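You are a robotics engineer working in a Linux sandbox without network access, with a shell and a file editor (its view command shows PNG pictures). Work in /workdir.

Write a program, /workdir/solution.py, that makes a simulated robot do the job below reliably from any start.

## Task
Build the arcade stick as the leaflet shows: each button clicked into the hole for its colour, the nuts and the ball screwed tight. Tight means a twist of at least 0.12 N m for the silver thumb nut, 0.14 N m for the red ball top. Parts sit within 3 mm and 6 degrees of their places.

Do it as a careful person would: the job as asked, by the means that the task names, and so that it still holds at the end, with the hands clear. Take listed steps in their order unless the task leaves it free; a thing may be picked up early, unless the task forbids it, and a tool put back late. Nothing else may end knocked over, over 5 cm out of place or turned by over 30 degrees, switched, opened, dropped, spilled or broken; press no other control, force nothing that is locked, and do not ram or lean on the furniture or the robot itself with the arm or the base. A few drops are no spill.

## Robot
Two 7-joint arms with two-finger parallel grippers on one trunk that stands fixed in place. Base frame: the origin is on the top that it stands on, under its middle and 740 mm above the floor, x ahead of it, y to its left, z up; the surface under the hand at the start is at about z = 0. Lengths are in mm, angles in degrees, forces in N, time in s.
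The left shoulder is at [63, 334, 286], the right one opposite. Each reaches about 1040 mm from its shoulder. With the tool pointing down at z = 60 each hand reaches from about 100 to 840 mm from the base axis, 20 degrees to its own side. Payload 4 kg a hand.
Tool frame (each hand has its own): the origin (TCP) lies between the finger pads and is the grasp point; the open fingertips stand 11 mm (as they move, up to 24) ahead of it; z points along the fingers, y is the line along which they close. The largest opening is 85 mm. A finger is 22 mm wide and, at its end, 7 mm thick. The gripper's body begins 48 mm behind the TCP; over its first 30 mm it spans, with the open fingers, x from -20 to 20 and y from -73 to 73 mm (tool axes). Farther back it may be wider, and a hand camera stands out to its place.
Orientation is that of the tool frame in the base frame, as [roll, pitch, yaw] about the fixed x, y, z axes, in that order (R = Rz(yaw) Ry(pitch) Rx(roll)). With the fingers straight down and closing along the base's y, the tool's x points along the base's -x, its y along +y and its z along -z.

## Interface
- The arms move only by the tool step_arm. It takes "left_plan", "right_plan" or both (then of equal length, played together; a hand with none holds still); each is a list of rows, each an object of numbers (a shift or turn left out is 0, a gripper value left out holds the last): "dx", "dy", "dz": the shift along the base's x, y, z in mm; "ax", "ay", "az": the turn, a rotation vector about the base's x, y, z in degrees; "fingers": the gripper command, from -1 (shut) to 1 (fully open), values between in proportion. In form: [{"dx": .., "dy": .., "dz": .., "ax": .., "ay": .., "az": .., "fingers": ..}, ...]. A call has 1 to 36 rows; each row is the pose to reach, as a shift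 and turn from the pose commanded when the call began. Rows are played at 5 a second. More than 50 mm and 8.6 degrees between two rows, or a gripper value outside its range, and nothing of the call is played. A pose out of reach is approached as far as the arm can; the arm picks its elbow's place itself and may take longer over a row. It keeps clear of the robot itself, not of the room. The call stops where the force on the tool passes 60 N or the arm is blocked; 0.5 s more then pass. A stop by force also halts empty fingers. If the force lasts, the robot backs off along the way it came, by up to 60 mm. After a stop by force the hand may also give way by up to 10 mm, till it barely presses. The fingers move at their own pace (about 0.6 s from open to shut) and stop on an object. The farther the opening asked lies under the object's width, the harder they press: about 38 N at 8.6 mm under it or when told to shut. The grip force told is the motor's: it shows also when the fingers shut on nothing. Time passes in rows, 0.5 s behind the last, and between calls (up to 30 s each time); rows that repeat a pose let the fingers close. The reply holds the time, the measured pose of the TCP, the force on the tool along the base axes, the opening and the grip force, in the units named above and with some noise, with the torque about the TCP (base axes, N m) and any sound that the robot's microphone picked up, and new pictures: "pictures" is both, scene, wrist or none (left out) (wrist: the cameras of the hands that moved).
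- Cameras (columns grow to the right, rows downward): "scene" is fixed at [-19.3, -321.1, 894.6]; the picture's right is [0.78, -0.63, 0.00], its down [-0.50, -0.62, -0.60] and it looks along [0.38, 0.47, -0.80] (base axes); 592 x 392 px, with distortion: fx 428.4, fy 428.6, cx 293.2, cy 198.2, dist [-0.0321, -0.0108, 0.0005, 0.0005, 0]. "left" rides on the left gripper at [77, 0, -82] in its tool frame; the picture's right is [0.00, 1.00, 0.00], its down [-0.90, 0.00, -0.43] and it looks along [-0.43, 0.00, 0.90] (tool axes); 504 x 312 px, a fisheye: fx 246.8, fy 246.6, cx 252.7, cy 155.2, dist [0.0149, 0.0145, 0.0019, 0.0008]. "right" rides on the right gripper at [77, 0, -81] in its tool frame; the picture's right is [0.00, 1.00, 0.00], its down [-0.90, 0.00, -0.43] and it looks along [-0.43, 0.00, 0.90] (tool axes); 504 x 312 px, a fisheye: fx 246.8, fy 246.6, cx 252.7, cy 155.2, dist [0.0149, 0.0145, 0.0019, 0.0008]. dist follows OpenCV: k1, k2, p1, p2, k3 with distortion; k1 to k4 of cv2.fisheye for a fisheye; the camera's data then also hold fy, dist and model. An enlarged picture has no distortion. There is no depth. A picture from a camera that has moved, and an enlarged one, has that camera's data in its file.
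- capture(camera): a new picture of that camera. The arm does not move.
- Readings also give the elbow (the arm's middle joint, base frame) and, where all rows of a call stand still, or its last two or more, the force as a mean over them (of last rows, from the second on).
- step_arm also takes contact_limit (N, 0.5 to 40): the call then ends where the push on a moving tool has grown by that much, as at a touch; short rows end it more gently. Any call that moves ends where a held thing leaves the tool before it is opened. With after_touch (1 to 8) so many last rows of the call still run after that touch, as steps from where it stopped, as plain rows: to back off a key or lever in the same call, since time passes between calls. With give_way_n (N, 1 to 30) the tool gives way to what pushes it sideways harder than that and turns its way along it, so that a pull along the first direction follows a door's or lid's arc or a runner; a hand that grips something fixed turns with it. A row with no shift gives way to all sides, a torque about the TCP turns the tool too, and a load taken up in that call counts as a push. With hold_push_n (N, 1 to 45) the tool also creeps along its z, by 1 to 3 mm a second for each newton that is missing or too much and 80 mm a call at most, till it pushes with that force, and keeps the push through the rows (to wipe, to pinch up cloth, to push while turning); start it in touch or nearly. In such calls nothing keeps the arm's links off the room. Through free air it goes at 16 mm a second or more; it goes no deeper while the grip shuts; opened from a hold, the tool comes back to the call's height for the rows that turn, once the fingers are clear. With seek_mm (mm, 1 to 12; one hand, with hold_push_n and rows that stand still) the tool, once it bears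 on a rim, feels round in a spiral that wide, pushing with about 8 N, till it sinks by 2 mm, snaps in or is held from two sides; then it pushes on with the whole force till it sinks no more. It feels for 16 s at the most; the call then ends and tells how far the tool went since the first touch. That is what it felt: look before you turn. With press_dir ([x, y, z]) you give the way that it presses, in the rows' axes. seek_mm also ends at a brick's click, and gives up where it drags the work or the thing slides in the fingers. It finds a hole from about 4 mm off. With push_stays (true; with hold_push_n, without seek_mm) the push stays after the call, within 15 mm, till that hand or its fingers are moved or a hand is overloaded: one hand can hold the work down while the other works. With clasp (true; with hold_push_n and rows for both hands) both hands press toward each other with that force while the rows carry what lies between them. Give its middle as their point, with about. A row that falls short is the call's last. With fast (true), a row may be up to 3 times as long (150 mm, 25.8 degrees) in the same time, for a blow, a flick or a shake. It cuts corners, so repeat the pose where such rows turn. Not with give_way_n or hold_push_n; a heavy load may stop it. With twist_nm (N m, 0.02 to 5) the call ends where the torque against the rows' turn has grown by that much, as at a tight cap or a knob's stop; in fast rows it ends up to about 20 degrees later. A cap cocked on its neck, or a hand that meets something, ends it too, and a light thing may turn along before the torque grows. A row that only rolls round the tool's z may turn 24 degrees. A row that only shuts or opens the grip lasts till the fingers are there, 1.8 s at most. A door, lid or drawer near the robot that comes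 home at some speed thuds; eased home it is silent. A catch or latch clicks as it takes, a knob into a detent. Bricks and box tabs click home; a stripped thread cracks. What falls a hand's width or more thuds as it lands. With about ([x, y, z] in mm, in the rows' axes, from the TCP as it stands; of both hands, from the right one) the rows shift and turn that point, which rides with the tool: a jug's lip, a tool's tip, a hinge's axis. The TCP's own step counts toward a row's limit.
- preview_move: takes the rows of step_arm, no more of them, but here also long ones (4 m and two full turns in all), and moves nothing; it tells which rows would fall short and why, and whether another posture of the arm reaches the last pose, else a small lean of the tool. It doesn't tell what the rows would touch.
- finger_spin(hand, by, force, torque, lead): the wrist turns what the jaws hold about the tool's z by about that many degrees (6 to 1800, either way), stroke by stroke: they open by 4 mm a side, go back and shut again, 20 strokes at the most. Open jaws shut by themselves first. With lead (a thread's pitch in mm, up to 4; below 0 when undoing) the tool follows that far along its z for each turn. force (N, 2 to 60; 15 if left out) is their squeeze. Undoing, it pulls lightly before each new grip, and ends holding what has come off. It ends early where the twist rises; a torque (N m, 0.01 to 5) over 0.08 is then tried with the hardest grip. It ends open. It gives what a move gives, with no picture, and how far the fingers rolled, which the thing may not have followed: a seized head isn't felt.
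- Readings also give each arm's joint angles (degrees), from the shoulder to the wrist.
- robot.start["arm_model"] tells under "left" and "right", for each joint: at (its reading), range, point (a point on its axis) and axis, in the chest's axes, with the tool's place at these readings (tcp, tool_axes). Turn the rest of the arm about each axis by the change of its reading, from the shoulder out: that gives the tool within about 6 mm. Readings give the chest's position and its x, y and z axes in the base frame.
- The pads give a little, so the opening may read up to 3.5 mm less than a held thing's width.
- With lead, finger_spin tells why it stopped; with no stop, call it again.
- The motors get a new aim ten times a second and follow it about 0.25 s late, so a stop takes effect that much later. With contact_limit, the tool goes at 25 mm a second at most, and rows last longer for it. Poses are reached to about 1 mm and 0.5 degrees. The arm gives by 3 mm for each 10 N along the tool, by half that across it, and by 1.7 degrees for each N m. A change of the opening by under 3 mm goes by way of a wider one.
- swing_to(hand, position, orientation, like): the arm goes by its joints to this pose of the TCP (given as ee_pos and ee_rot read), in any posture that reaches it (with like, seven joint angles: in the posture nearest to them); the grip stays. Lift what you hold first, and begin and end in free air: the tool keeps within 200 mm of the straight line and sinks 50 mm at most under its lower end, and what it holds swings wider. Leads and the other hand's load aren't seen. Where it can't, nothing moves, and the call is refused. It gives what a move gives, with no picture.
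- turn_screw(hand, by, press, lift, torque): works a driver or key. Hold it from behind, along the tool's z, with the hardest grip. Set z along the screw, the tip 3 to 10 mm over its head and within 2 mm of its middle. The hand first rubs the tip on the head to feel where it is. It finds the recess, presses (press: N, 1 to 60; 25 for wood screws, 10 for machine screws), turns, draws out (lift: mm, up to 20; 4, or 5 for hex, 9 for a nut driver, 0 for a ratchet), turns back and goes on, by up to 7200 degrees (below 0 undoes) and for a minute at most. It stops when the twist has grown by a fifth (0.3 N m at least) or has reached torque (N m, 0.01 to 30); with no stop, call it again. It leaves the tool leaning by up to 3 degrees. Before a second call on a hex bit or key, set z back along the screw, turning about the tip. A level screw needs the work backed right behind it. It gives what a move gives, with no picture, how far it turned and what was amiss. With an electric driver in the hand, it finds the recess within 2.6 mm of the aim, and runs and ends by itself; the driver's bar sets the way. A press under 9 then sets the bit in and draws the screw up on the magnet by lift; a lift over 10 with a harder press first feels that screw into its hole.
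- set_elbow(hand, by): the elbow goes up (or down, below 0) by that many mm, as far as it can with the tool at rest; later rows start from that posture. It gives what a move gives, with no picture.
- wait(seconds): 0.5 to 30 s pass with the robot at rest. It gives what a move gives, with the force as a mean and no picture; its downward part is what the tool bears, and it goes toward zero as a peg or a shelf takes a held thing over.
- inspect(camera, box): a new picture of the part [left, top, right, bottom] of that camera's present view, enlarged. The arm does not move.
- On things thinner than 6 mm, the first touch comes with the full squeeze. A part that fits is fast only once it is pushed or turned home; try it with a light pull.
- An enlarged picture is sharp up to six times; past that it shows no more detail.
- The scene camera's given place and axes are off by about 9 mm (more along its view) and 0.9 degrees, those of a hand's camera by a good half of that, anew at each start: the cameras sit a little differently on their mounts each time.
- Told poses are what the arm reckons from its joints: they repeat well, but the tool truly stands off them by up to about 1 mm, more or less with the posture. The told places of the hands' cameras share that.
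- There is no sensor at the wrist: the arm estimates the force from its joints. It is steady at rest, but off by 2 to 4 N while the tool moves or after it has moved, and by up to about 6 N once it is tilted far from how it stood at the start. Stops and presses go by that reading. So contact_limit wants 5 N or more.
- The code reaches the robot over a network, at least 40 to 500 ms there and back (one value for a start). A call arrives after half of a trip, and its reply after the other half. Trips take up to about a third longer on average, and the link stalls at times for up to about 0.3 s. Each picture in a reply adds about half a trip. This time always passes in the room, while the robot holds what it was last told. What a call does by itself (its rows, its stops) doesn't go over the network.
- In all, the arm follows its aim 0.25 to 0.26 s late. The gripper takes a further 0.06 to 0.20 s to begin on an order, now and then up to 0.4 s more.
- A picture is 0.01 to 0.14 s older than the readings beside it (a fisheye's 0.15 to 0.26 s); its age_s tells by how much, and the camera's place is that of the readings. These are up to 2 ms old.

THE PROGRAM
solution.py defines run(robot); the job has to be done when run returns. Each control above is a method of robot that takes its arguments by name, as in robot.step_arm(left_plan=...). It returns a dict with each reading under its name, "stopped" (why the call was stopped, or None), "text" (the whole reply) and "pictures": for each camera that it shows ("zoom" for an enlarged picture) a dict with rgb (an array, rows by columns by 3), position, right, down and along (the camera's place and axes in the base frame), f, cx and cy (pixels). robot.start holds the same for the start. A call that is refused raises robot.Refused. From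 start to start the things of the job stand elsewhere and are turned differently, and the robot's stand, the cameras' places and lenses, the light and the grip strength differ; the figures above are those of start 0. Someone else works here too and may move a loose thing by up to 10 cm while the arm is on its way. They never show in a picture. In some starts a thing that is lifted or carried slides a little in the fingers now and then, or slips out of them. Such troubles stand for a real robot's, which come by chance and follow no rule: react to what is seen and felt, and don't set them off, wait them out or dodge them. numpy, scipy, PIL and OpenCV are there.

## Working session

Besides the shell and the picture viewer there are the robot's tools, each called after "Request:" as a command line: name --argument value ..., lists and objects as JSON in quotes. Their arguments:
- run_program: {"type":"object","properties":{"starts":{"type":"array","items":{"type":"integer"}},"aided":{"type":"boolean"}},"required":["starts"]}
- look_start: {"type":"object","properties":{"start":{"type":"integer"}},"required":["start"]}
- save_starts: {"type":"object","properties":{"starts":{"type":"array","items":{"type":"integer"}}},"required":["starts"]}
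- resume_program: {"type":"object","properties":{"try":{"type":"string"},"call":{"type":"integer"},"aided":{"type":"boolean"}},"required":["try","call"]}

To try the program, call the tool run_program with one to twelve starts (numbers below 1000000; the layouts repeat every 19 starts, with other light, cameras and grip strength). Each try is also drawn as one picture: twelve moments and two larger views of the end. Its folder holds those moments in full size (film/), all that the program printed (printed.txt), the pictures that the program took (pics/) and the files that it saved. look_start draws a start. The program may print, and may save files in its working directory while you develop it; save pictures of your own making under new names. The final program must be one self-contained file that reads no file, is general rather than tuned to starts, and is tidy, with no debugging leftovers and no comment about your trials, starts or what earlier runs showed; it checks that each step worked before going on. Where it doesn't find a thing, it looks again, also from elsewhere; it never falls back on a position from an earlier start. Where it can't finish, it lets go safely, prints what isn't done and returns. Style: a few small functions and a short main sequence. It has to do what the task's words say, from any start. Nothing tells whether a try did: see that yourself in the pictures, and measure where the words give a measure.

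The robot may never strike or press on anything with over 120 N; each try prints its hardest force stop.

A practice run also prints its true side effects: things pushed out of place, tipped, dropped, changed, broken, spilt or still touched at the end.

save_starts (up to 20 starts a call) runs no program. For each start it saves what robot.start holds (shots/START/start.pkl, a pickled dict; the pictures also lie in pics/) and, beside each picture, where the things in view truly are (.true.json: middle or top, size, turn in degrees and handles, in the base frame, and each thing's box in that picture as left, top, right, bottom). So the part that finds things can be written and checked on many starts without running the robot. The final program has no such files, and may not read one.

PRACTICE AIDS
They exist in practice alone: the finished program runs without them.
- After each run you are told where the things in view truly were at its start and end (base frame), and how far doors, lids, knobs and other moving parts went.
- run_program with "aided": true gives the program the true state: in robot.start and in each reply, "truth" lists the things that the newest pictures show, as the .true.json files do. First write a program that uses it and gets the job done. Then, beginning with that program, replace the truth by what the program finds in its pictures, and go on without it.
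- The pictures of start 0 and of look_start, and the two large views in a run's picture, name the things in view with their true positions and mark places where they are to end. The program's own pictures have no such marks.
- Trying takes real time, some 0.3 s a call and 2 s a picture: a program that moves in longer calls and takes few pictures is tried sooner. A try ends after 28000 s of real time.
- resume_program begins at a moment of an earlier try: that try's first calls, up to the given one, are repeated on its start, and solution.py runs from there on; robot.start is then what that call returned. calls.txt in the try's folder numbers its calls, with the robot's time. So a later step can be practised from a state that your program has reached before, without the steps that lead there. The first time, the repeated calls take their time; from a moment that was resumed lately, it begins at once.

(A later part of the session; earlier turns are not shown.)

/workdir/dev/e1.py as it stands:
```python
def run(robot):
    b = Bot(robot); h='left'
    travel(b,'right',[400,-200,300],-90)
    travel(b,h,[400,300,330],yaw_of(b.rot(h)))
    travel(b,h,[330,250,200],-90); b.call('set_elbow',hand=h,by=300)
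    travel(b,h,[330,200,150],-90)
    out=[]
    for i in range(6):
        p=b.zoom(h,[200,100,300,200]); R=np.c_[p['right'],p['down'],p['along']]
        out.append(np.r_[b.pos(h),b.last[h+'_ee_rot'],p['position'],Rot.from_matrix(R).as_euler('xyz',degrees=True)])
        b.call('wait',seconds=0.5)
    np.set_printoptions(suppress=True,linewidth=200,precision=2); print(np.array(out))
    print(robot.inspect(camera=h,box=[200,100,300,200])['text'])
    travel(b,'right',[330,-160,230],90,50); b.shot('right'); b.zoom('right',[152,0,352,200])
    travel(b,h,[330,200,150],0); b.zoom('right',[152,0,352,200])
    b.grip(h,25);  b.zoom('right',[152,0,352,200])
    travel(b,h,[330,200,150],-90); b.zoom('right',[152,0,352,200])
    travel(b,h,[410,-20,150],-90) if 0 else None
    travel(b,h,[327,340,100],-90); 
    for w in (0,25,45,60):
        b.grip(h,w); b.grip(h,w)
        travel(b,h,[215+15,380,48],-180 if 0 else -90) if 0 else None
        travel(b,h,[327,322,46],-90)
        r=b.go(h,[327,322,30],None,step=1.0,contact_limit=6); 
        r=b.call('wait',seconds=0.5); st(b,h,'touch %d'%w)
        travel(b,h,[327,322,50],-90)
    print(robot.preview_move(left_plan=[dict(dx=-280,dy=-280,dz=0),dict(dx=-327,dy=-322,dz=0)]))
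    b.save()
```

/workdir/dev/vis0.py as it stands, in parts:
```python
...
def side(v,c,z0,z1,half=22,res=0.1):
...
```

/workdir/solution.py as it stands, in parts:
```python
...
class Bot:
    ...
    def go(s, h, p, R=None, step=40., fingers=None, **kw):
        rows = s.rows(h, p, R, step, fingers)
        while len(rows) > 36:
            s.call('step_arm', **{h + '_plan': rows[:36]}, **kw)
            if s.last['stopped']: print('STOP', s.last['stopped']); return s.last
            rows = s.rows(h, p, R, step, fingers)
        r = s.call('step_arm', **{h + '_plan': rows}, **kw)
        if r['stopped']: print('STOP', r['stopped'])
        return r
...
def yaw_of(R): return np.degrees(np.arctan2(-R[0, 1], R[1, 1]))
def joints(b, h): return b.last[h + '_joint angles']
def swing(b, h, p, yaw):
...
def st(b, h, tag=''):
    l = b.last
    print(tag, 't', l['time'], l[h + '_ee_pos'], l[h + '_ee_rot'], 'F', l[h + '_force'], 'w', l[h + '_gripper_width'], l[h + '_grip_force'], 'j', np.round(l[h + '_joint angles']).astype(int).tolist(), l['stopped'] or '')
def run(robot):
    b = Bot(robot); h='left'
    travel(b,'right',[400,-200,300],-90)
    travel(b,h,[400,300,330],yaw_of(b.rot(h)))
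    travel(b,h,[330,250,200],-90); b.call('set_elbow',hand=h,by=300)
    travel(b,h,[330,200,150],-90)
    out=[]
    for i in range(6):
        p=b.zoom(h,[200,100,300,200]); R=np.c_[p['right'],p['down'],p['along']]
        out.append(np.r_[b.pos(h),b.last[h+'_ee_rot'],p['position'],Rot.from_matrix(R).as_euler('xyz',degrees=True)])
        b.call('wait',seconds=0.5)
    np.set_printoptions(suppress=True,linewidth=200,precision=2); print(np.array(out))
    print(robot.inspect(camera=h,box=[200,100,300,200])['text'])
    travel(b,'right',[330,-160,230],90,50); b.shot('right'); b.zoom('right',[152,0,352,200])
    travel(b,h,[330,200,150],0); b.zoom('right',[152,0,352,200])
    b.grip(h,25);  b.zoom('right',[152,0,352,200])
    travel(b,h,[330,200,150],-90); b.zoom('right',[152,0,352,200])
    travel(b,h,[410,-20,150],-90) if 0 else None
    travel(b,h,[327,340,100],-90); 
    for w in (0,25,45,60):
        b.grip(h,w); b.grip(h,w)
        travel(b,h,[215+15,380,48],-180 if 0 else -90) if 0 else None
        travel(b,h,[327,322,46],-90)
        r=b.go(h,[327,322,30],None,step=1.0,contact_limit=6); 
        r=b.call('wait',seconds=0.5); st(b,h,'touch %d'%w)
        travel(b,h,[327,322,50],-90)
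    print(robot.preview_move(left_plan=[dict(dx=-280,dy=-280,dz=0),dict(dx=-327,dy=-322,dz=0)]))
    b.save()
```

```bash
cd /workdir; cat > dev/s1_geometry.py <<'E'
"""Builds the arcade stick as its leaflet shows. Lengths are in mm, angles in degrees."""
from collections import namedtuple

import cv2
import numpy as np
from scipy.ndimage import gaussian_filter1d
from scipy.optimize import least_squares
from scipy.spatial.transform import Rotation

UP = np.array([0.0, 0.0, 1.0])


class Unfinished(Exception):
    """The job cannot be carried on."""


# ---------------------------------------------------------------- geometry

def frame(shift=(0, 0, 0), turn=(0, 0, 0)):
    """The 4 x 4 pose with this shift and rotation vector."""
    pose = np.eye(4)
    pose[:3, :3] = Rotation.from_rotvec(turn, degrees=True).as_matrix()
    pose[:3, 3] = shift
    return pose


def apply(pose, points):
    return np.asarray(points, float) @ pose[:3, :3].T + pose[:3, 3]


def turn_of(pose):
    return Rotation.from_matrix(pose[:3, :3]).as_rotvec(degrees=True)


def bearing(vector):
    return np.degrees(np.arctan2(vector[1], vector[0]))


def towards(angle):
    return np.array([np.cos(np.radians(angle)), np.sin(np.radians(angle)), 0.0])


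def wrap(angle):
    return (angle + 180) % 360 - 180


def unit(vectors):
    return vectors / (np.linalg.norm(vectors, axis=-1, keepdims=True) + 1e-9)


def gap(a, b):
    """Distance in the plane of the table."""
    return float(np.hypot(a[0] - b[0], a[1] - b[1]))


def tool_pose(point, heading):
    """Fingers straight down; the hand camera looks towards the heading."""
    return frame(point, (0, 0, heading)) @ frame(turn=(0, 180, 0))


def heading_of(pose):
    return bearing(pose[:3, 1]) - 90


# An outline has one row for each point: its place, its tangent (the outside lies to
# the right), and +1 or -1 where the outside is known to be the brighter or darker side.

def rim(centre, radius, contrast=0, count=32):
    angles = np.arange(count) * 2 * np.pi / count
    out = np.c_[np.cos(angles), np.sin(angles), np.zeros(count)]
    return np.c_[np.add(centre, radius * out), np.cross(UP, out), np.full(count, contrast)]


def flanks(eye, x, y, radius, low, high, contrast=0, count=6):
    """The two sides of an upright cylinder as seen from the eye."""
    axis = np.c_[np.full(count, x), np.full(count, y), np.linspace(low, high, count)]
    right = unit(np.cross([x - eye[0], y - eye[1], 0], UP))
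    return np.vstack([np.c_[axis + side * radius * right, np.tile(side * UP, (count, 1)),
                            np.full(count, contrast)] for side in (1, -1)])


def moved(pose, outline):
    return np.c_[apply(pose, outline[:, :3]), outline[:, 3:6] @ pose[:3, :3].T, outline[:, 6]]

E
cat > dev/s2_view.py <<'E'

# ---------------------------------------------------------------- pictures

def told_pose(picture):
    pose = frame(picture["position"])
    axes = np.c_[picture["right"], picture["down"], picture["along"]]
    pose[:3, :3] = Rotation.from_matrix(axes).as_matrix()
    return pose


class View:
    """An enlarged picture and the pose of the camera that took it."""

    def __init__(self, picture, mount):
        self.told = told_pose(picture)
        self.pose = self.told @ mount
        self.focal, self.middle = picture["f"], np.array([picture["cx"], picture["cy"]])
        self.rgb = picture["rgb"]
        self.image = cv2.GaussianBlur(np.sqrt(self.rgb.astype(np.float32) / 255), (0, 0), 0.8)

    @property
    def eye(self):
        return self.pose[:3, 3]

    def pixels(self, points):
        local = (points - self.eye) @ self.pose[:3, :3]
        return self.middle + self.focal * local[..., :2] / np.maximum(local[..., 2:], 1e-3)

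    def edges(self, outline, reach):
        """For each outline point: the best edge within reach, its normal, and whether it is clear."""
        start = self.pixels(outline[:, :3])
        along = unit(self.pixels(outline[:, :3] + 0.1 * outline[:, 3:6]) - start)
        normal = np.c_[-along[:, 1], along[:, 0]]
        span = max(2.5, reach * self.focal / np.linalg.norm(outline[:, :3].mean(0) - self.eye))
        steps = np.arange(-int(2 * span) - 1, int(2 * span) + 2) / 2
        profile = sample(self.image, start[:, None] + steps[:, None] * normal[:, None])
        slope = gaussian_filter1d(profile, 1.0, axis=1, order=1, mode="nearest")
        contrast = outline[:, 6:]
        power = np.where(contrast != 0, contrast * slope.sum(2), np.abs(slope).sum(2))
        seen = np.isfinite(power).all(1)
        power = np.nan_to_num(power)
        best = (power * (1 - 0.5 * (steps / span) ** 2))[:, 1:-1].argmax(1) + 1
        before, peak, after = (power[np.arange(len(best)), best + i] for i in (-1, 0, 1))
        between = np.clip(0.5 * (before - after) / np.minimum(before - 2 * peak + after, -1e-9), -1, 1)
        found = start + (steps[best] + between / 2)[:, None] * normal
        return found, normal, seen & (peak > 0.012) & (np.abs(between) < 1), seen


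def sample(image, pixels, outside=np.nan):
    pixels = pixels.astype(np.float32)
    return cv2.remap(image, pixels[..., 0], pixels[..., 1], cv2.INTER_LINEAR,
                     borderMode=cv2.BORDER_CONSTANT, borderValue=(outside,) * 4)


def outline_in(view, shape, pose):
    return shape(apply(np.linalg.inv(pose), view.eye))


FLAT, FREE = (0, 1, 5), (0, 1, 2, 3, 4, 5)


def align(views, shape, pose, free, reaches, mount=None):
    """Fits a shape's pose to the pictures' edges along the free axes; also the camera's mount, if given.

    Returns the pose, the mount and the share of the outline that lies on edges.
    """
    for reach in reaches:
        matches, total = [], 0
        for view in views:
            outline = outline_in(view, shape, pose)
            found, normal, clear, seen = view.edges(moved(pose, outline), reach)
            matches.append((view, outline[clear, :3], found[clear], normal[clear]))
            total += seen.sum()

        def update(change):
            step = np.zeros(6)
            step[list(free)] = change[:len(free)]
            new_mount = None if mount is None else mount @ frame(change[-6:-3], change[-3:])
            return pose @ frame(step[:3], step[3:]), new_mount

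        def misses(change):
            new_pose, new_mount = update(change)
            for view in views if mount is not None else ():
                view.pose = view.told @ new_mount
            return np.concatenate([((view.pixels(apply(new_pose, points)) - found) * normal).sum(1)
                                   for view, points, found, normal in matches] + [0.05 * change])

        count = len(free) + (0 if mount is None else 6)
        change = least_squares(misses, np.zeros(count), loss="cauchy", f_scale=max(1.0, reach)).x
        error = np.abs(misses(change)[:-count])
        pose, mount = update(change)
    near = max(1.2, 0.5 * views[0].focal / np.linalg.norm(pose[:3, 3] - views[0].eye))
    return pose, mount, (error < near).sum() / max(total, 1)


def search_plate(view, drawing, height):
    """Where a drawing of a flat thing (2 mm a pixel) best matches the picture, and how well."""
    centre = view.eye + view.pose[:3, 2] * (view.eye[2] - height) / -view.pose[2, 2]
    u, v = np.meshgrid(*[np.arange(-480, 480, 2.0)] * 2)
    best = (-1, None)
    for yaw in range(0, 360, 3):
        plane = frame(centre, (0, 0, yaw))
        flat = sample(view.image, view.pixels(apply(plane, np.dstack([u, v, 0 * u]))), 0.5)
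        scores = cv2.matchTemplate(flat + 1e-3 * np.sin(u, dtype=np.float32)[..., None], drawing, cv2.TM_CCOEFF_NORMED)
        _, score, _, corner = cv2.minMaxLoc(scores)
        if score > best[0]:
            x, y = 2 * np.array(corner) + drawing.shape[1::-1] - 481
            best = (score, plane @ frame((x, y, 0)))
    return best[1], best[0]

E
cat > dev/s3_kit.py <<'E'

# ---------------------------------------------------------------- the kit
# Places are given in the frame of the panel's top face, with the lever towards -x.

LEVER = (-80, -8)
STUDS = [(x, y) for x in (-111, 111) for y in (-71, 71)]
HOLES = {"black": [(x, 62) for x in (-60, -20, 20, 60)],
         "red": [(-20, 6), (-20, -35)], "yellow": [(20, 18), (20, -23)],
         "green": [(60, 18), (60, -23)], "blue": [(100, 12), (100, -29)]}
BORES = ([(*hole, 12 if colour == "black" else 15) for colour in HOLES for hole in HOLES[colour]]
         + [(*LEVER, 12)] + [(*stud, 3) for stud in STUDS])
PANEL_ON_RAILS, PANEL_ON_CASE, PANEL_THICKNESS = 18.0, 54.0, 4.0


def border(z, contrast):
    """The four straight sides of the panel or the case."""
    return np.vstack([moved(frame((0, 0, z), (0, 0, yaw)),
                            np.array([[x, -half, 0, 1, 0, 0, contrast] for x in np.linspace(-run, run, 16)]))
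                      for yaw, run, half in ((0, 110, 85), (90, 70, 125), (180, 110, 85), (270, 70, 125))])


def panel_shape(eye):
    return np.vstack([rim((x, y, 0), radius - 0.2, 1, 24) for x, y, radius in BORES])


def case_outline(eye):
    return np.vstack([border(-PANEL_THICKNESS, 1), case_shape(eye)])


def case_shape(eye):
    studs = [flanks(eye, x, y, 2.5, -2.5, 6.5, -1, 8) for x, y in STUDS]
    return np.vstack(studs + [flanks(eye, *LEVER, 4.5, 5, 27), flanks(eye, *LEVER, 2.9, 33, 38)])


def drawings():
    """Rough top views of the panel and the case on the table, for searching."""
    x, y = np.meshgrid(np.arange(-133, 134, 2), np.arange(-93, 94, 2))
    plate = (abs(x) < 125) & (abs(y) < 85)
    panel, case = np.empty((2, *x.shape, 3), np.float32)
    panel[:], case[:] = (0.55, 0.5, 0.45), (0.7, 0.6, 0.52)
    panel[plate], case[plate] = 0.9, 0.42
    for hole_x, hole_y, radius in BORES:
        panel[np.hypot(x - hole_x, y - hole_y) < radius] = 0.45
    case[(abs(x - 30) < 57) & (abs(y) < 37)] = (0.42, 0.68, 0.52)
    case[(abs(x - LEVER[0]) < 30) & (abs(y - LEVER[1]) < 30)] = 0.62
    return panel, case

E
cat > dev/lib.py <<'E'
import glob, pickle, sys
for f in sorted(glob.glob('/workdir/dev/s[0-9]_*.py')): exec(compile(open(f).read(), f, 'exec'))
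np.set_printoptions(suppress=True,linewidth=200,precision=2)
def load(n,f='shots.pkl'): return pickle.load(open(sorted(glob.glob('/workdir/runs/%s*'%n))[0]+'/'+f,'rb'))
def draw(view,shape,pose,im=None,col=(0,255,255)):
    im=np.ascontiguousarray(view.rgb[:,:,::-1]) if im is None else im
    for u,v in view.pixels(moved(pose,outline_in(view,shape,pose))[:,:3]):
        if 0<=u<im.shape[1] and 0<=v<im.shape[0]: im[int(round(min(v,im.shape[0]-1))),int(round(min(u,im.shape[1]-1)))]=col
    return im
def mont(ims,cols,sz=504,out='/workdir/tmp/a.png'):
    ims=[cv2.resize(x,(sz,int(sz*x.shape[0]/x.shape[1])),interpolation=cv2.INTER_AREA) for x in ims]
    while len(ims)%cols: ims.append(np.zeros_like(ims[0]))
    cv2.imwrite(out,np.vstack([np.hstack(ims[k:k+cols]) for k in range(0,len(ims),cols)]))
def xy(p): return np.r_[p[:3,3],turn_of(p)]
E
cat > tmp/g.py <<'E'
exec(open('/workdir/dev/lib.py').read())
import time
S=load('005'); I=np.eye(4)
P,C=drawings()
t=time.time(); v=View(S[0],I); p,s=search_plate(v,P,18); print(xy(p),s,time.time()-t)
V=[View(S[i],I) for i in (0,2,4,8)]
p,m,q=align(V,panel_shape,p,FLAT,(8,6,4,2,1,1),I); print(xy(p),xy(m),q,time.time()-t)
V=[View(S[i],I) for i in range(10)]
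p,m,q=align(V,panel_shape,p,FLAT,(8,6,4,2,1,1),I); print(xy(p),xy(m),q,time.time()-t)
for i in range(10,20,2):
    v=View(S[i],m); c,s=search_plate(v,C,50); print(xy(c),s)
    c=frame((0,0,4))@c
    c,_,q=align([v],case_outline,c,FLAT,(8,6,4,2)); print('  ',xy(c),q)
    c,_,q=align([v],case_shape,c,FLAT,(2,1,1)); print('  ',xy(c),q)
V=[View(S[i],m) for i in range(10,20)]
c,_,q=align(V,case_shape,c,FLAT,(2,1,1)); print('  ',xy(c),q)
c2,_,q=align(V,case_shape,c,FREE,(2,1,1)); print('  ',xy(c2),q)
c2,_,q=align(V,lambda e:case_shape(e)[:64],c,FLAT,(2,1,1)); print(' studs ',xy(c2),q)
c2,_,q=align(V,lambda e:case_shape(e)[64:],c,(0,1),(2,1,1)); print(' lever ',xy(c2),q)
c2,_,q=align(V,lambda e:border(-4,1),c,(0,1,2,5),(2,1,1)); print(' border ',xy(c2),q)
mont([draw(V[i],case_outline,c) for i in (3,5)],2,700)
E
python3 tmp/g.py
```

```text
[331.75 384.47  18.     0.     0.     0.  ] 0.8405986428260803 5.431883096694946
[327.28 383.73  18.     0.     0.    -0.05] [ 0.21  4.23  4.52  0.33  0.05 -0.19] 0.9216417910447762 5.597941875457764
[327.3  383.74  18.     0.     0.     0.08] [ 0.37  4.23  4.74  0.36  0.03 -0.31] 0.9146666666666666 5.937926530838013
[275.38 148.    50.     0.     0.   -87.  ] 0.3865649998188019
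   [277.45 150.16  54.     0.     0.   -87.16] 0.26973684210526316
   [275.86 150.12  54.     0.     0.   -86.6 ] 0.5454545454545454
[317.24 110.72  50.     0.     0.   180.  ] 0.3907437324523926
   [ 320.07  109.62   54.     -0.     -0.   -178.89] 0.2805755395683453
   [334.28 104.43  54.     0.     0.   174.37] 0.1506849315068493
[275.28 148.36  50.     0.     0.   -87.  ] 0.49336564540863037
   [277.08 151.47  54.     0.     0.   -88.25] 0.2755905511811024
   [277.97 152.86  54.     0.     0.   -88.28] 0.2777777777777778
[274.58 145.25  50.     0.     0.   -87.  ] 0.4885334074497223
   [275.89 148.77  54.     0.     0.   -87.65] 0.3219178082191781
   [274.9  145.71  54.     0.     0.   -88.19] 0.4880952380952381
[272.97 150.21  50.     0.     0.   -87.  ] 0.4845118820667267
   [276.32 150.63  54.     0.     0.   -88.37] 0.3092105263157895
   [275.73 150.29  54.     0.     0.   -88.52] 0.3522727272727273
   [275.82 148.99  54.     0.     0.   -87.76] 0.22125181950509462
   [276.35 147.48  33.5   -0.53  -3.74 -87.74] 0.2303595206391478
 studs  [275.48 146.52  54.     0.     0.   -88.06] 0.3282937365010799
 lever  [275.31 149.19  54.     0.     0.   -87.76] 0.2824074074074074
 border  [277.35 149.47  51.02   0.     0.   -89.37] 0.4537037037037037
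```

```bash
cd /workdir; python3 - <<'E'
s=open('dev/s3_kit.py').read()
a=s.index('def border('); b=s.index('def panel_shape')
s=s[:a]+'''def sides(x, y, z, half_x, half_y, contrast):
    """The four straight sides of a level rectangle."""
    return [moved(frame((x, y, z), (0, 0, yaw)),
                  np.array([[t, -half, 0, 1, 0, 0, contrast] for t in np.linspace(10 - run, run - 10, 16)]))
            for yaw, run, half in ((0, half_x, half_y), (90, half_y, half_x),
                                   (180, half_x, half_y), (270, half_y, half_x))]


'''+s[b:]
s=s.replace('''    return np.vstack([border(-PANEL_THICKNESS, 1), case_shape(eye)])''','''    top, foot = sides(0, 0, -PANEL_THICKNESS, 125, 85, 1), sides(0, 0, 2 - PANEL_ON_CASE, 125, 85, 1)
    facing = [np.cross(side[0, 3:6], UP) @ (eye - side[0, :3]) > 0 for side in top]
    return np.vstack([foot[i] if facing[i] else top[i] for i in range(4)] + [case_shape(eye)])''')
open('dev/s3_kit.py','w').write(s)
E
cat > tmp/g.py <<'E'
exec(open('/workdir/dev/lib.py').read())
S=load('005'); I=np.eye(4)
m=frame((0.37,4.23,4.74),(0.36,0.03,-0.31))
V=[View(S[i],m) for i in range(10,20)]
c=frame((272,144,54),(0,0,-90))
c,_,q=align(V,case_shape,c,FLAT,(2,1,1)); print('  ',xy(c),q)
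c2,_,q=align(V,case_shape,c,FREE,(2,1,1)); print('  ',xy(c2),q)
c2,_,q=align(V,lambda e:case_shape(e)[:64],c,FLAT,(2,1,1)); print(' studs ',xy(c2),q)
c2,_,q=align(V,lambda e:case_shape(e)[64:],c,(0,1),(2,1,1)); print(' lever ',xy(c2),q)
c2,_,q=align(V,lambda e:case_outline(e)[:64],c,(0,1,2,5),(2,1,1)); print(' border ',xy(c2),q)
c2,_,q=align(V,lambda e:np.vstack(sides(30,0,-48,67,43,0)),c,(0,1,2),(6,4,2,1,1)); print(' pcb ',xy(np.linalg.inv(c)@c2),q)
for v in V:
    c2,_,q=align([v],case_shape,c,FLAT,(1,1)); print('  ',xy(c2),q)
for i in range(0,10,2):
    c2,_,q=align([V[i]],case_outline,frame((276,149,54),(0,0,-87)),FLAT,(10,8,6,4,2)); print('  ',xy(c2),q)
mont([draw(V[i],lambda e:np.vstack([case_outline(e)]+sides(30,0,-48,67,43,0)+sides(-80,-8,-14,30,30,0)),c) for i in (3,5)],2,700)
E
python3 tmp/g.py
```

```text
   [272.26 143.63  54.     0.     0.   -89.91] 0.6875
   [272.27 143.64  54.29   0.04   0.01 -89.91] 0.6949404761904762
 studs  [272.28 143.66  54.     0.     0.   -89.92] 0.6931567328918322
 lever  [272.21 143.58  54.     0.     0.   -89.91] 0.7214611872146118
 border  [273.   144.82  54.24  -0.    -0.   -90.05] 0.3950381679389313
 pcb  [ 9.72 -4.68 -0.57  0.    0.   -0.  ] 0.8161290322580645
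   [272.34 143.22  54.     0.     0.   -89.94] 0.6022727272727273
   [272.68 143.33  54.     0.     0.   -89.75] 0.6805555555555556
   [272.28 143.66  54.     0.     0.   -89.95] 0.7045454545454546
   [272.58 143.01  54.    -0.    -0.   -90.12] 0.9
   [272.04 145.34  54.    -0.    -0.   -90.36] 0.6944444444444444
   [269.82 133.29  54.    -0.    -0.   -90.26] 0.35
   [272.37 143.41  54.     0.     0.   -89.82] 0.8533333333333334
   [272.03 143.59  54.    -0.    -0.   -90.02] 0.9433962264150944
   [272.23 143.38  54.     0.     0.   -89.94] 0.6477272727272727
   [272.43 143.75  54.     0.     0.   -89.91] 0.6896551724137931
   [277.65 151.14  54.     0.     0.   -87.35] 0.34210526315789475
   [276.87 146.26  54.     0.     0.   -87.74] 0.35526315789473684
   [278.1  151.92  54.     0.     0.   -88.59] 0.23809523809523808
   [276.13 149.79  54.     0.     0.   -87.48] 0.3013698630136986
   [276.07 149.51  54.     0.     0.   -88.48] 0.3223684210526316
```

View /workdir/tmp/a.png

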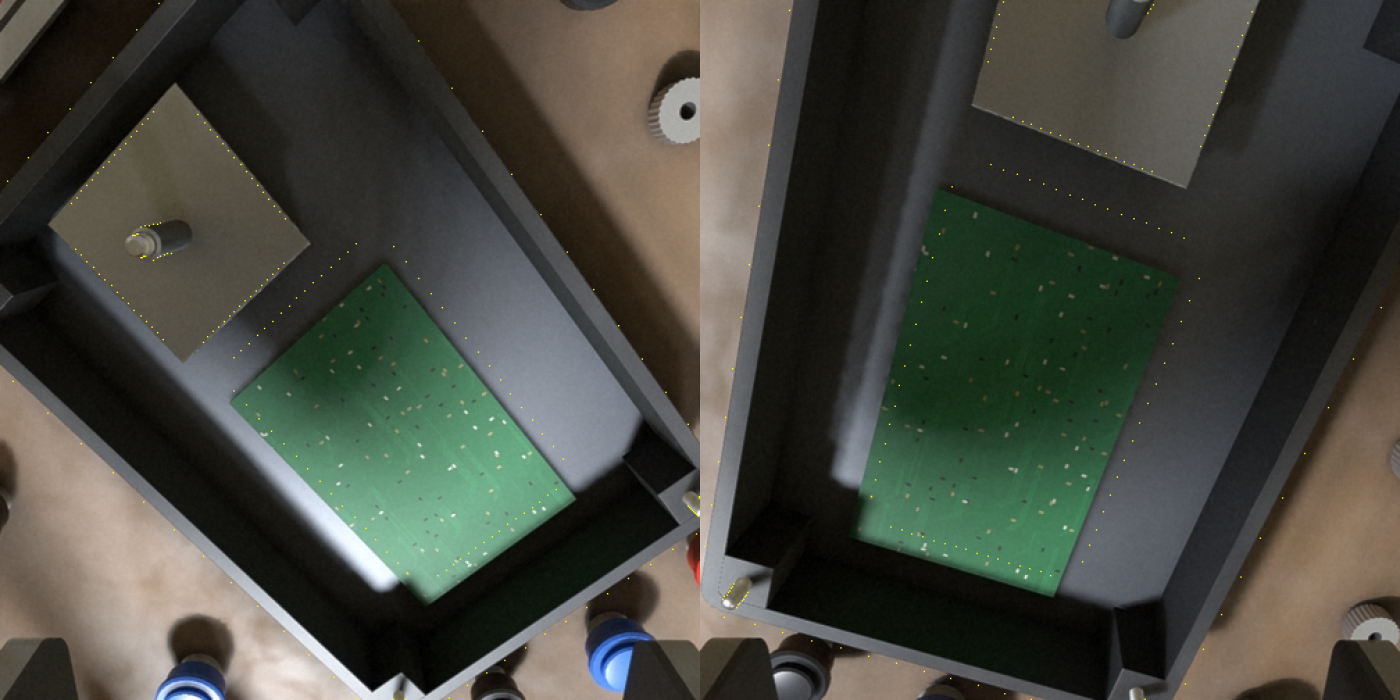

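```bash
cd /workdir; cat > tmp/g.py <<'E'
exec(open('/workdir/dev/lib.py').read())
S=load('005'); I=np.eye(4)
m=frame((0.37,4.23,4.74),(0.36,0.03,-0.31))
V=[View(S[i],m) for i in range(10,20)]
c=frame((272.26,143.63,54),(0,0,-89.91))
for name,a in (('pcb',(40,-5,-48.5,64,42)),('block',(-80,-8,-13,30,30)),('rim',(0,0,-4,124,84)),('inner',(0,0,-4,118,78))):
    for k in range(4):
        sd=sides(*a,0)[k]
        if name=='inner': sd=sd[3:-3]
        c2,_,q=align(V,lambda e:sd,c,(1,2) if k%2==0 else (0,2),(3,2,1,1)); print(name,k,xy(np.linalg.inv(c)@c2)[:3],round(q,2))
E
python3 tmp/g.py
```

```text
pcb 0 [ 0.   -0.27  2.48] 0.9
pcb 1 [1.41 0.   2.74] 1.0
pcb 2 [-0.   -0.15  3.15] 0.9
pcb 3 [-1.05 -0.    3.06] 0.95
block 0 [ 0.   -1.41 -2.62] 0.99
block 1 [ 1.03  0.   -3.07] 0.85
block 2 [ 0.    1.03 -1.69] 1.0
block 3 [-1.23 -0.   -1.38] 0.94
rim 0 [ 0.   -1.2  -2.58] 0.98
rim 1 [ 1.18  0.   -2.78] 0.94
rim 2 [ 0.    1.03 -2.92] 0.96
rim 3 [-1.08  0.   -2.15] 0.91
inner 0 [ 0.   -1.   -2.02] 1.0
inner 1 [ 1.51  0.   -3.33] 1.0
inner 2 [ 0.    1.19 -3.09] 0.99
inner 3 [-1.24  0.   -3.01] 1.0
```

```bash
cd /workdir; python3 - <<'E'
s=open('dev/s3_kit.py').read()
s=s.replace("18.0, 54.0, 4.0","18.0, 52.0, 4.0")
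a=s.index('def case_outline('); b=s.index('def drawings')
s=s[:a]+'''def case_shape(eye):
    studs = [flanks(eye, x, y, 2.5, -0.5, 8.5, -1, 8) for x, y in STUDS]
    return np.vstack(studs + [flanks(eye, *LEVER, 4.5, 7, 29), flanks(eye, *LEVER, 2.9, 35, 40)])


def case_outline(eye):
    rims = sides(0, 0, -PANEL_THICKNESS, 125, 85, 0)
    return np.vstack(rims + sides(40, -5, -43.7, 65, 42, 0) + sides(*LEVER, -13, 31, 31, 0))


'''+s[b:]
s=s.replace("case[(abs(x - 30) < 57) & (abs(y) < 37)]","case[(abs(x - 36) < 59) & (abs(y + 4) < 38)]")
open('dev/s3_kit.py','w').write(s)
s=open('dev/s2_view.py').read()
s=s.replace('''    def edges(self''','''    def support(self, outline, shifts, grain):
        """How well the picture's edges follow the outline at each shift (up to 1); NaN out of sight."""
        scale = min(1.0, np.linalg.norm(outline[:, :3].mean(0) + shifts.mean(0) - self.eye) / self.focal / grain)
        image = cv2.GaussianBlur(self.image, (0, 0), 0.6 / scale)
        dx, dy = (cv2.Sobel(image, cv2.CV_32F, i, 1 - i, scale=1 / (8 * scale)) for i in (1, 0))
        field = np.dstack([(dx * dx - dy * dy).sum(2), (2 * dx * dy).sum(2)])
        field /= (dx * dx + dy * dy).sum(2, keepdims=True) + 0.012 ** 2
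        scores = []
        for some in np.array_split(shifts, len(shifts) // 4000 + 1):
            points = some[:, None] + outline[:, :3]
            start = self.pixels(points)
            x, y = np.moveaxis(unit(self.pixels(points + outline[:, 3:6]) - start), 2, 0)
            fit = (sample(field, start) * np.dstack([y * y - x * x, -2 * x * y])).sum(2)
            seen = np.isfinite(fit).mean(1)
            scores.append(np.where(seen > 0.6, np.nan_to_num(fit).mean(1) / np.maximum(seen, 0.9), np.nan))
        return np.concatenate(scores)

    def edges(self''')
s=s.replace('''def search_plate(''','''def grid(reach, step):
    x, y = np.meshgrid(*[np.arange(-reach, reach + step / 2, step)] * 2)
    return np.c_[x.ravel(), y.ravel(), np.zeros(x.size)]


def search_near(views, shape, pose, shifts, grain, yaws=(0,)):
    """The best of these shifts and turns of a shape's pose, and its support."""
    best = (pose, -1.0)
    for yaw in yaws:
        turned = pose @ frame(turn=(0, 0, yaw))
        scores = np.array([view.support(moved(turned, outline_in(view, shape, turned)), shifts, grain)
                           for view in views])
        score = np.nansum(scores, 0) / np.maximum(np.isfinite(scores).sum(0), 1)
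        if score.max() > best[1]:
            best = (frame(shifts[score.argmax()]) @ turned, score.max())
    return best


def search_plate(''')
open('dev/s2_view.py','w').write(s)
E
cat > dev/s5_hand.py <<'E'

# ---------------------------------------------------------------- arms

SIDE = {"left": 1, "right": -1}
CRUISE = 150.0          # a height of the TCP at which anything held clears the work
WRIST_RANGE = 160.0


def tip_reach(opening):
    """How far the fingertips stand ahead of the TCP; the fingers swing on parallel links."""
    return np.sqrt(57.0 ** 2 - (opening / 2 - 5.5) ** 2) - 33.0


class Hand:
    """One arm with its gripper and camera. Both hands share one dict of readings."""

    def __init__(self, robot, name, readings):
        self.robot, self.name, self.readings = robot, name, readings
        self.shoulder = np.array(robot.start["arm_model"][name]["point"][0])
        self.lens = robot.start["pictures"][name]
        self.rig = np.linalg.inv(self.pose) @ told_pose(self.lens)
        self.mount = np.eye(4)
        self.parked = False

    def call(self, tool, **arguments):
        reply = getattr(self.robot, tool)(**arguments)
        self.readings.update(reply)
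        return reply

    def read(self, what):
        return self.readings[f"{self.name}_{what}"]

    @property
    def pose(self):
        pose = frame(self.read("ee_pos"))
        pose[:3, :3] = Rotation.from_euler("xyz", self.read("ee_rot"), degrees=True).as_matrix()
        return pose

    @property
    def point(self):
        return self.pose[:3, 3]

    @property
    def opening(self):
        return self.read("gripper_width")

    def wrist(self, point, heading):
        """The last joint's angle, anticlockwise from above, with the elbow upright."""
        return wrap(heading - bearing(np.subtract(point, self.shoulder)) - 180)

    def heading(self, point, wrist):
        return wrap(wrist + bearing(np.subtract(point, self.shoulder)) + 180)

    def rows_to(self, goal, step):
        """Rows along a straight line; the wrist turns the way round that its range allows."""
        start = self.pose
        shift = goal[:3, 3] - start[:3, 3]
        swept = wrap(self.heading(goal[:3, 3], 0) - self.heading(start[:3, 3], 0))
        wrist_now = -SIDE[self.name] * self.read("joint angles")[6]
        wanted = self.wrist(goal[:3, 3], heading_of(goal)) - wrist_now + swept
        roll = wanted + wrap(heading_of(goal) - heading_of(start) - wanted)
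        lean = turn_of(frame(turn=(0, 0, -roll)) @ goal @ np.linalg.inv(start))
        count = int(max(np.linalg.norm(shift) / step, np.hypot(roll, np.linalg.norm(lean)) / 8.2)) + 1
        return [row(share * shift, turn_of(frame(turn=(0, 0, share * roll)) @ frame(turn=share * lean)))
                for share in np.arange(1, count + 1) / count]

    def play(self, rows, **options):
        return self.call("step_arm", **{f"{self.name}_plan": rows}, **options)

    def move(self, goal, step=45.0, opening=None, **options):
        """Goes to a pose; returns whether the way was free."""
        while True:
            rows = self.rows_to(goal, step)
            if opening is not None:
                rows[0]["fingers"] = opening / 42.5 - 1
            if self.play(rows[:36], **options)["stopped"]:
                return False
            if len(rows) <= 36:
                return True

    def shift(self, by, **options):
        return self.move(frame(by) @ self.pose, **options)

    def grip(self, opening):
        self.play([{"fingers": opening / 42.5 - 1}])

    def settle(self, goal):
        """Takes out what a move left over."""
        for _ in range(3):
            if (np.linalg.norm(goal[:3, 3] - self.point) < 0.3
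                    and np.linalg.norm(turn_of(np.linalg.inv(goal) @ self.pose)) < 0.25):
                break
            self.move(goal)

    def raise_elbow(self):
        self.call("set_elbow", hand=self.name, by=300)

    def look(self, point, radius):
        """An enlarged picture of everything within the radius of a point."""
        x, y, z = apply(np.linalg.inv(self.pose @ self.rig), point)
        off_axis = np.arctan2(np.hypot(x, y), z)
        middle = np.array([self.lens["cx"], self.lens["cy"]]) + self.lens["f"] * off_axis * unit(np.array([x, y]))
        return self.enlarge(middle, self.lens["f"] * np.arctan2(radius, np.linalg.norm([x, y, z])))

    def enlarge(self, middle, half):
        size = np.array(self.lens["rgb"].shape[1::-1])
        middle = np.clip(middle, 20, size - 20)
        halves = np.minimum(max(half, 30), np.minimum(middle, size - middle))
        box = [int(round(edge)) for edge in (*(middle - halves), *(middle + halves))]
        return View(self.robot.inspect(camera=self.name, box=box)["pictures"]["zoom"], self.mount)


def row(shift=(0, 0, 0), turn=(0, 0, 0)):
    return dict(zip(("dx", "dy", "dz", "ax", "ay", "az"), map(float, (*shift, *turn))))

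E
cat > dev/debug.py <<'E'

# ---- development only
import pickle as _pk, time as _tm, traceback as _tb
np.set_printoptions(suppress=True, linewidth=200, precision=2)
_SHOTS = []
_LOG = open('log.txt', 'w')
def log(*a): print(*a, file=_LOG, flush=True)
def xy(p): return np.round(np.r_[p[:3, 3], turn_of(p)], 2)
def st(h, tag=''):
    log(tag, h.name[0], 't', h.readings['time'], h.read('ee_pos'), h.read('ee_rot'), 'F', h.read('force'), 'T', h.read('torque'), 'w', h.opening, h.read('grip_force'), h.readings['stopped'] or '')
class _Spy:
    def __init__(s, robot): s.r = robot; s.start = robot.start; s.Refused = robot.Refused; s.n = 0; s.hands = {}; s.truth = None
    def __getattr__(s, name):
        def f(**kw):
            import sys
            r = getattr(s.r, name)(**kw); s.n += 1
            fr = sys._getframe(1); chain = []
            while fr and len(chain) < 8:
                if fr.f_code.co_name not in ('call', 'play', '<listcomp>', 'enlarge', 'run', '_run', '<module>'): chain.append(fr.f_code.co_name)
                if fr.f_code.co_name in ('_run',): break
                fr = fr.f_back
            tag = '<'.join(chain[:3])
            if r.get('truth'): s.truth = r['truth']
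            if name == 'inspect':
                p = dict(r['pictures']['zoom']); p['tag'] = tag; p['hand'] = kw['camera']; p['call'] = s.n
                h = s.hands.get(kw['camera'])
                if h: p['mount'] = h.mount.copy(); p['tool'] = h.pose; p['opening'] = h.opening
                p['jpg'] = cv2.imencode('.png', p.pop('rgb'))[1]
                _SHOTS.append(p); log('#%d shot %d' % (s.n, len(_SHOTS) - 1), tag)
            elif 'time' in r:
                h = kw.get('hand') or ('left' if 'left_plan' in kw else 'right' if 'right_plan' in kw else s.__dict__.get('lasth', 'left')); s.lasth = h
                std = ('time', 'stopped', 'text', 'pictures', 'truth', 'chest position', 'chest axes')
                extra = {k: v for k, v in r.items() if k not in std and not k.startswith(('left_', 'right_')) and 'joints allow' not in k}
                log('#%d' % s.n, tag, h[0], 't', r['time'], r[h + '_ee_pos'], r[h + '_ee_rot'], 'F', r[h + '_force'], 'w', r[h + '_gripper_width'], r[h + '_grip_force'], 'e', np.round(r[h + '_elbow']).astype(int).tolist(), 'j7', round(r[h + '_joint angles'][6]), (r['stopped'] or '')[:110], extra or '')
            return r
        return f
_hand_init = Hand.__init__
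def _hi(self, robot, name, readings):
    _hand_init(self, robot, name, readings); robot.hands[name] = self
Hand.__init__ = _hi
_run = run
def run(robot):
    t0 = _tm.time()
    try: _run(_Spy(robot))
    except Exception:
        log(_tb.format_exc()); print(_tb.format_exc()[-600:])
    _pk.dump(_SHOTS, open('shots.pkl', 'wb')); log('real', _tm.time() - t0)
E
cat > dev/e2.py <<'E'
def wide(hand): return hand.enlarge((252,110),150)
def calibrate(hand, panel, centre, wrists):
    views=[]
    for wrist,height in zip(wrists,(210,140,180)):
        p=centre+height*UP
        hand.move(tool_pose(p,hand.heading(p,wrist))); hand.raise_elbow()
        views.append(wide(hand) if 0 else hand.look(panel[:3,3],140))
    poses=[search_near([v],panel_shape,panel,grid(20,2),2,(-4,-2,0,2,4)) for v in views]
    log([(xy(p),round(s,2)) for p,s in poses])
    start=poses[0][0].copy(); start[:3,3]=np.mean([p[:3,3] for p,_ in poses],0)
    panel,hand.mount,q=align(views,panel_shape,start,FLAT,(8,6,4,2,1,1),hand.mount)
    log('calib',hand.name,xy(panel),xy(hand.mount),q)
    return panel
def run(robot):
    readings=dict(robot.start); L,R=Hand(robot,'left',readings),Hand(robot,'right',readings)
    T={t['name']:t for t in robot.start['truth']}
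    PARK={'left':tool_pose((300,340,540),90),'right':tool_pose((300,-380,540),-90)}
    for h in (R,L): h.shift((-60,0,100))
    R.move(PARK['right']); R.raise_elbow()
    L.move(tool_pose((330,250,370),90)); L.raise_elbow()
    first=wide(L)
    P,C=drawings()
    panel,s=search_plate(first,P,18); log('panel',xy(panel),s)
    panel=calibrate(L,panel,panel[:3,3]+(0,-35,0),(50,-45,-140))
    t=T['arcade stick case']; case=frame((*t['centre'][:2],52),(0,0,t['yaw']))
    views=[]
    for wrist,h in ((-90,200),(10,180)):
        p=case[:3,3]+(20,0,h); L.move(tool_pose(p,L.heading(p,wrist))); L.raise_elbow(); views.append(L.look(case[:3,3],150))
    case,s=search_near(views,case_outline,case,grid(12,2),2,range(-4,5)); log(xy(case),s)
    case,_,q=align(views,case_outline,case,FLAT,(3,2,1)); log(xy(case),q)
    case,_,q=align(views,case_shape,case,FLAT,(1.5,1,1)); log(xy(case),q)
    # grasp
    a,b=np.array([-20,-35,0.]),np.array([20,18,0.])
    span=np.linalg.norm(b-a); hd=bearing(b-a)+90
    grasp=panel@tool_pose((a+b)/2+(0,0,-9+tip_reach(span-20.4)),hd)
    L.move(frame((0,0,130))@grasp,opening=span-7)
    L.move(frame((0,0,45))@grasp); L.raise_elbow(); L.settle(frame((0,0,45))@grasp)
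    v=L.look(panel[:3,3],90); p2,_,q=align([v],panel_shape,panel,FLAT,(3,2,1,1)); log('again',xy(p2),q)
    L.move(frame((0,0,12))@grasp)
    L.move(grasp,step=4,contact_limit=10)
    L.grip(0); L.look(panel[:3,3],90)
    held=np.linalg.inv(L.pose)@panel
    L.shift((0,0,10),step=5); L.shift((0,0,100),step=25)
    v=L.look((L.pose@held)[:3,3],80); p2,_,q=align([v],panel_shape,L.pose@held,FREE,(3,2,1,1)); log('held',xy(np.linalg.inv(held)@np.linalg.inv(L.pose)@p2),q)
    goal=case@np.linalg.inv(held)
    via=frame((50,0,75))@goal
    L.move(frame(via[:3,3]-L.point)@L.pose,step=25); L.move(via); L.move(frame((0,0,55))@goal,step=20);L.raise_elbow()
    L.move(frame((0,0,22))@goal,step=5,contact_limit=10)
    for k in range(2):
        v=L.look((L.pose@held)[:3,3],80); p2,_,q=align([v],panel_shape,L.pose@held,FREE,(3,2,1,1)); log('held',xy(np.linalg.inv(held)@np.linalg.inv(L.pose)@p2),q,xy(np.linalg.inv(case)@p2))
        held=np.linalg.inv(L.pose)@p2; goal=case@np.linalg.inv(held)
        L.settle(frame((0,0,20))@goal)
    L.move(frame((0,0,-4))@goal,step=2,contact_limit=12); log('down',xy(np.linalg.inv(case)@L.pose@held))
    L.grip(span-7); L.shift((0,0,15),step=5); L.shift((0,0,120),opening=None); L.grip(85)
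    v=L.look(case[:3,3],140); p2,_,q=align([v],panel_shape,case,FREE,(3,2,1,1)); log('seated',xy(np.linalg.inv(case)@p2),q); print('seated',xy(np.linalg.inv(case)@p2),q)
    VIEWS={'left':[([470,310,370],90),([250,310,370],90),([180,150,370],180),([270,90,370],90),([480,90,370],90)],
           'right':[([480,-80,370],-90),([270,-80,370],-90),([180,-130,370],180),([480,-200,370],90)]}
    L.shift((0,0,120))
    for h in (L,R):
        if h is R:
            calibrate(R,case,case[:3,3]+(0,-20,0),(-100,0,100)); R.shift((0,-50,100))
        for p,yaw in VIEWS[h.name]:
            h.move(tool_pose(p,yaw)); h.raise_elbow(); h.enlarge((252,110),125)
        if h is L: h.move(PARK[h.name])
E
cat > dev/mk.sh <<'E'
#!/bin/bash
cd /workdir; cat dev/s[0-9]_*.py "$@" dev/debug.py > solution.py; python3 -m py_compile solution.py
E
chmod +x dev/mk.sh; dev/mk.sh dev/e2.py
cat >> dev/lib.py <<'E'
_load=load
def load(n):
    S=_load(n)
    for p in S:
        if 'jpg' in p: p['rgb']=cv2.imdecode(p.pop('jpg'),1)
    return S
def V(p): return View(p,p['mount'])
E
cat > dev/mont.py <<'E'
exec(open('/workdir/dev/lib.py').read())
S=load(sys.argv[1]); ims=[]
for i in eval(sys.argv[2]):
    if i>=len(S): continue
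    x=np.ascontiguousarray(S[i]['rgb'][::-1,::-1,::-1]); cv2.putText(x,f"{i} {S[i].get('tag','')[:40]}",(3,18),0,0.6,(0,255,255),2); ims.append(x)
mont(ims,int(sys.argv[3]),int(sys.argv[4]) if len(sys.argv)>4 else 400); print(len(S))
E
```

```text
(no output)
```

Request:
run_program --starts '[0]' --aided true

```text
start 0: the program ran to its end; ended at 135 s after 94 calls; force stops 0; side effects: none; picture: runs/009_start0/film.png
truly, at the start (base frame, mm): arcade stick case middle [272.0, 144.0, 47.0], turned -90.0 degrees; button panel middle [327.0, 384.0, 16.0], turned 0.0 degrees; lever sleeve middle [247.0, -98.0, 21.0], turned 10.0 degrees; dust disc middle [464.0, -70.0, 15.0], turned -90.0 degrees; silver thumb nut middle [489.0, 394.0, 7.0], turned -120.0 degrees; silver thumb nut middle [445.0, 256.0, 7.0], turned -66.0 degrees; silver thumb nut middle [420.0, 138.0, 7.0], turned 25.0 degrees; silver thumb nut middle [439.0, 65.0, 7.0], turned 164.0 degrees; red arcade button middle [344.0, -23.0, 17.0], turned -16.0 degrees; red arcade button middle [106.0, -22.0, 17.0], turned -165.0 degrees; yellow arcade button middle [159.0, -95.0, 17.0], turned -28.0 degrees; yellow arcade button middle [521.0, -184.0, 17.0], turned 141.0 degrees; green arcade button middle [412.0, 2.0, 17.0], turned -86.0 degrees; green arcade button middle [366.0, -99.0, 17.0], turned -173.0 degrees; blue arcade button middle [281.0, -35.0, 17.0], turned -69.0 degrees; blue arcade button middle [112.0, 79.0, 17.0], turned -4.0 degrees
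truly, at the end (base frame, mm): arcade stick case middle [272.0, 144.0, 47.0], turned -90.0 degrees; button panel middle [337.0, 400.0, 16.0], turned 1.0 degrees; lever sleeve middle [247.0, -98.0, 21.0], turned 10.0 degrees; dust disc middle [464.0, -70.0, 15.0], turned -90.0 degrees; silver thumb nut middle [489.0, 394.0, 7.0], turned -120.0 degrees; silver thumb nut middle [445.0, 256.0, 7.0], turned -66.0 degrees; silver thumb nut middle [420.0, 138.0, 7.0], turned 25.0 degrees; silver thumb nut middle [439.0, 65.0, 7.0], turned 164.0 degrees; red arcade button middle [344.0, -23.0, 17.0], turned -16.0 degrees; red arcade button middle [106.0, -22.0, 17.0], turned -165.0 degrees; yellow arcade button middle [159.0, -95.0, 17.0], turned -28.0 degrees; yellow arcade button middle [521.0, -184.0, 17.0], turned 141.0 degrees; green arcade button middle [412.0, 2.0, 17.0], turned -86.0 degrees; green arcade button middle [366.0, -99.0, 17.0], turned -173.0 degrees; blue arcade button middle [281.0, -35.0, 17.0], turned -69.0 degrees; blue arcade button middle [112.0, 79.0, 17.0], turned -4.0 degrees
seated [ 0.59  0.72  3.99  1.73  1.22 -1.2 ] 0.15326633165829145
```

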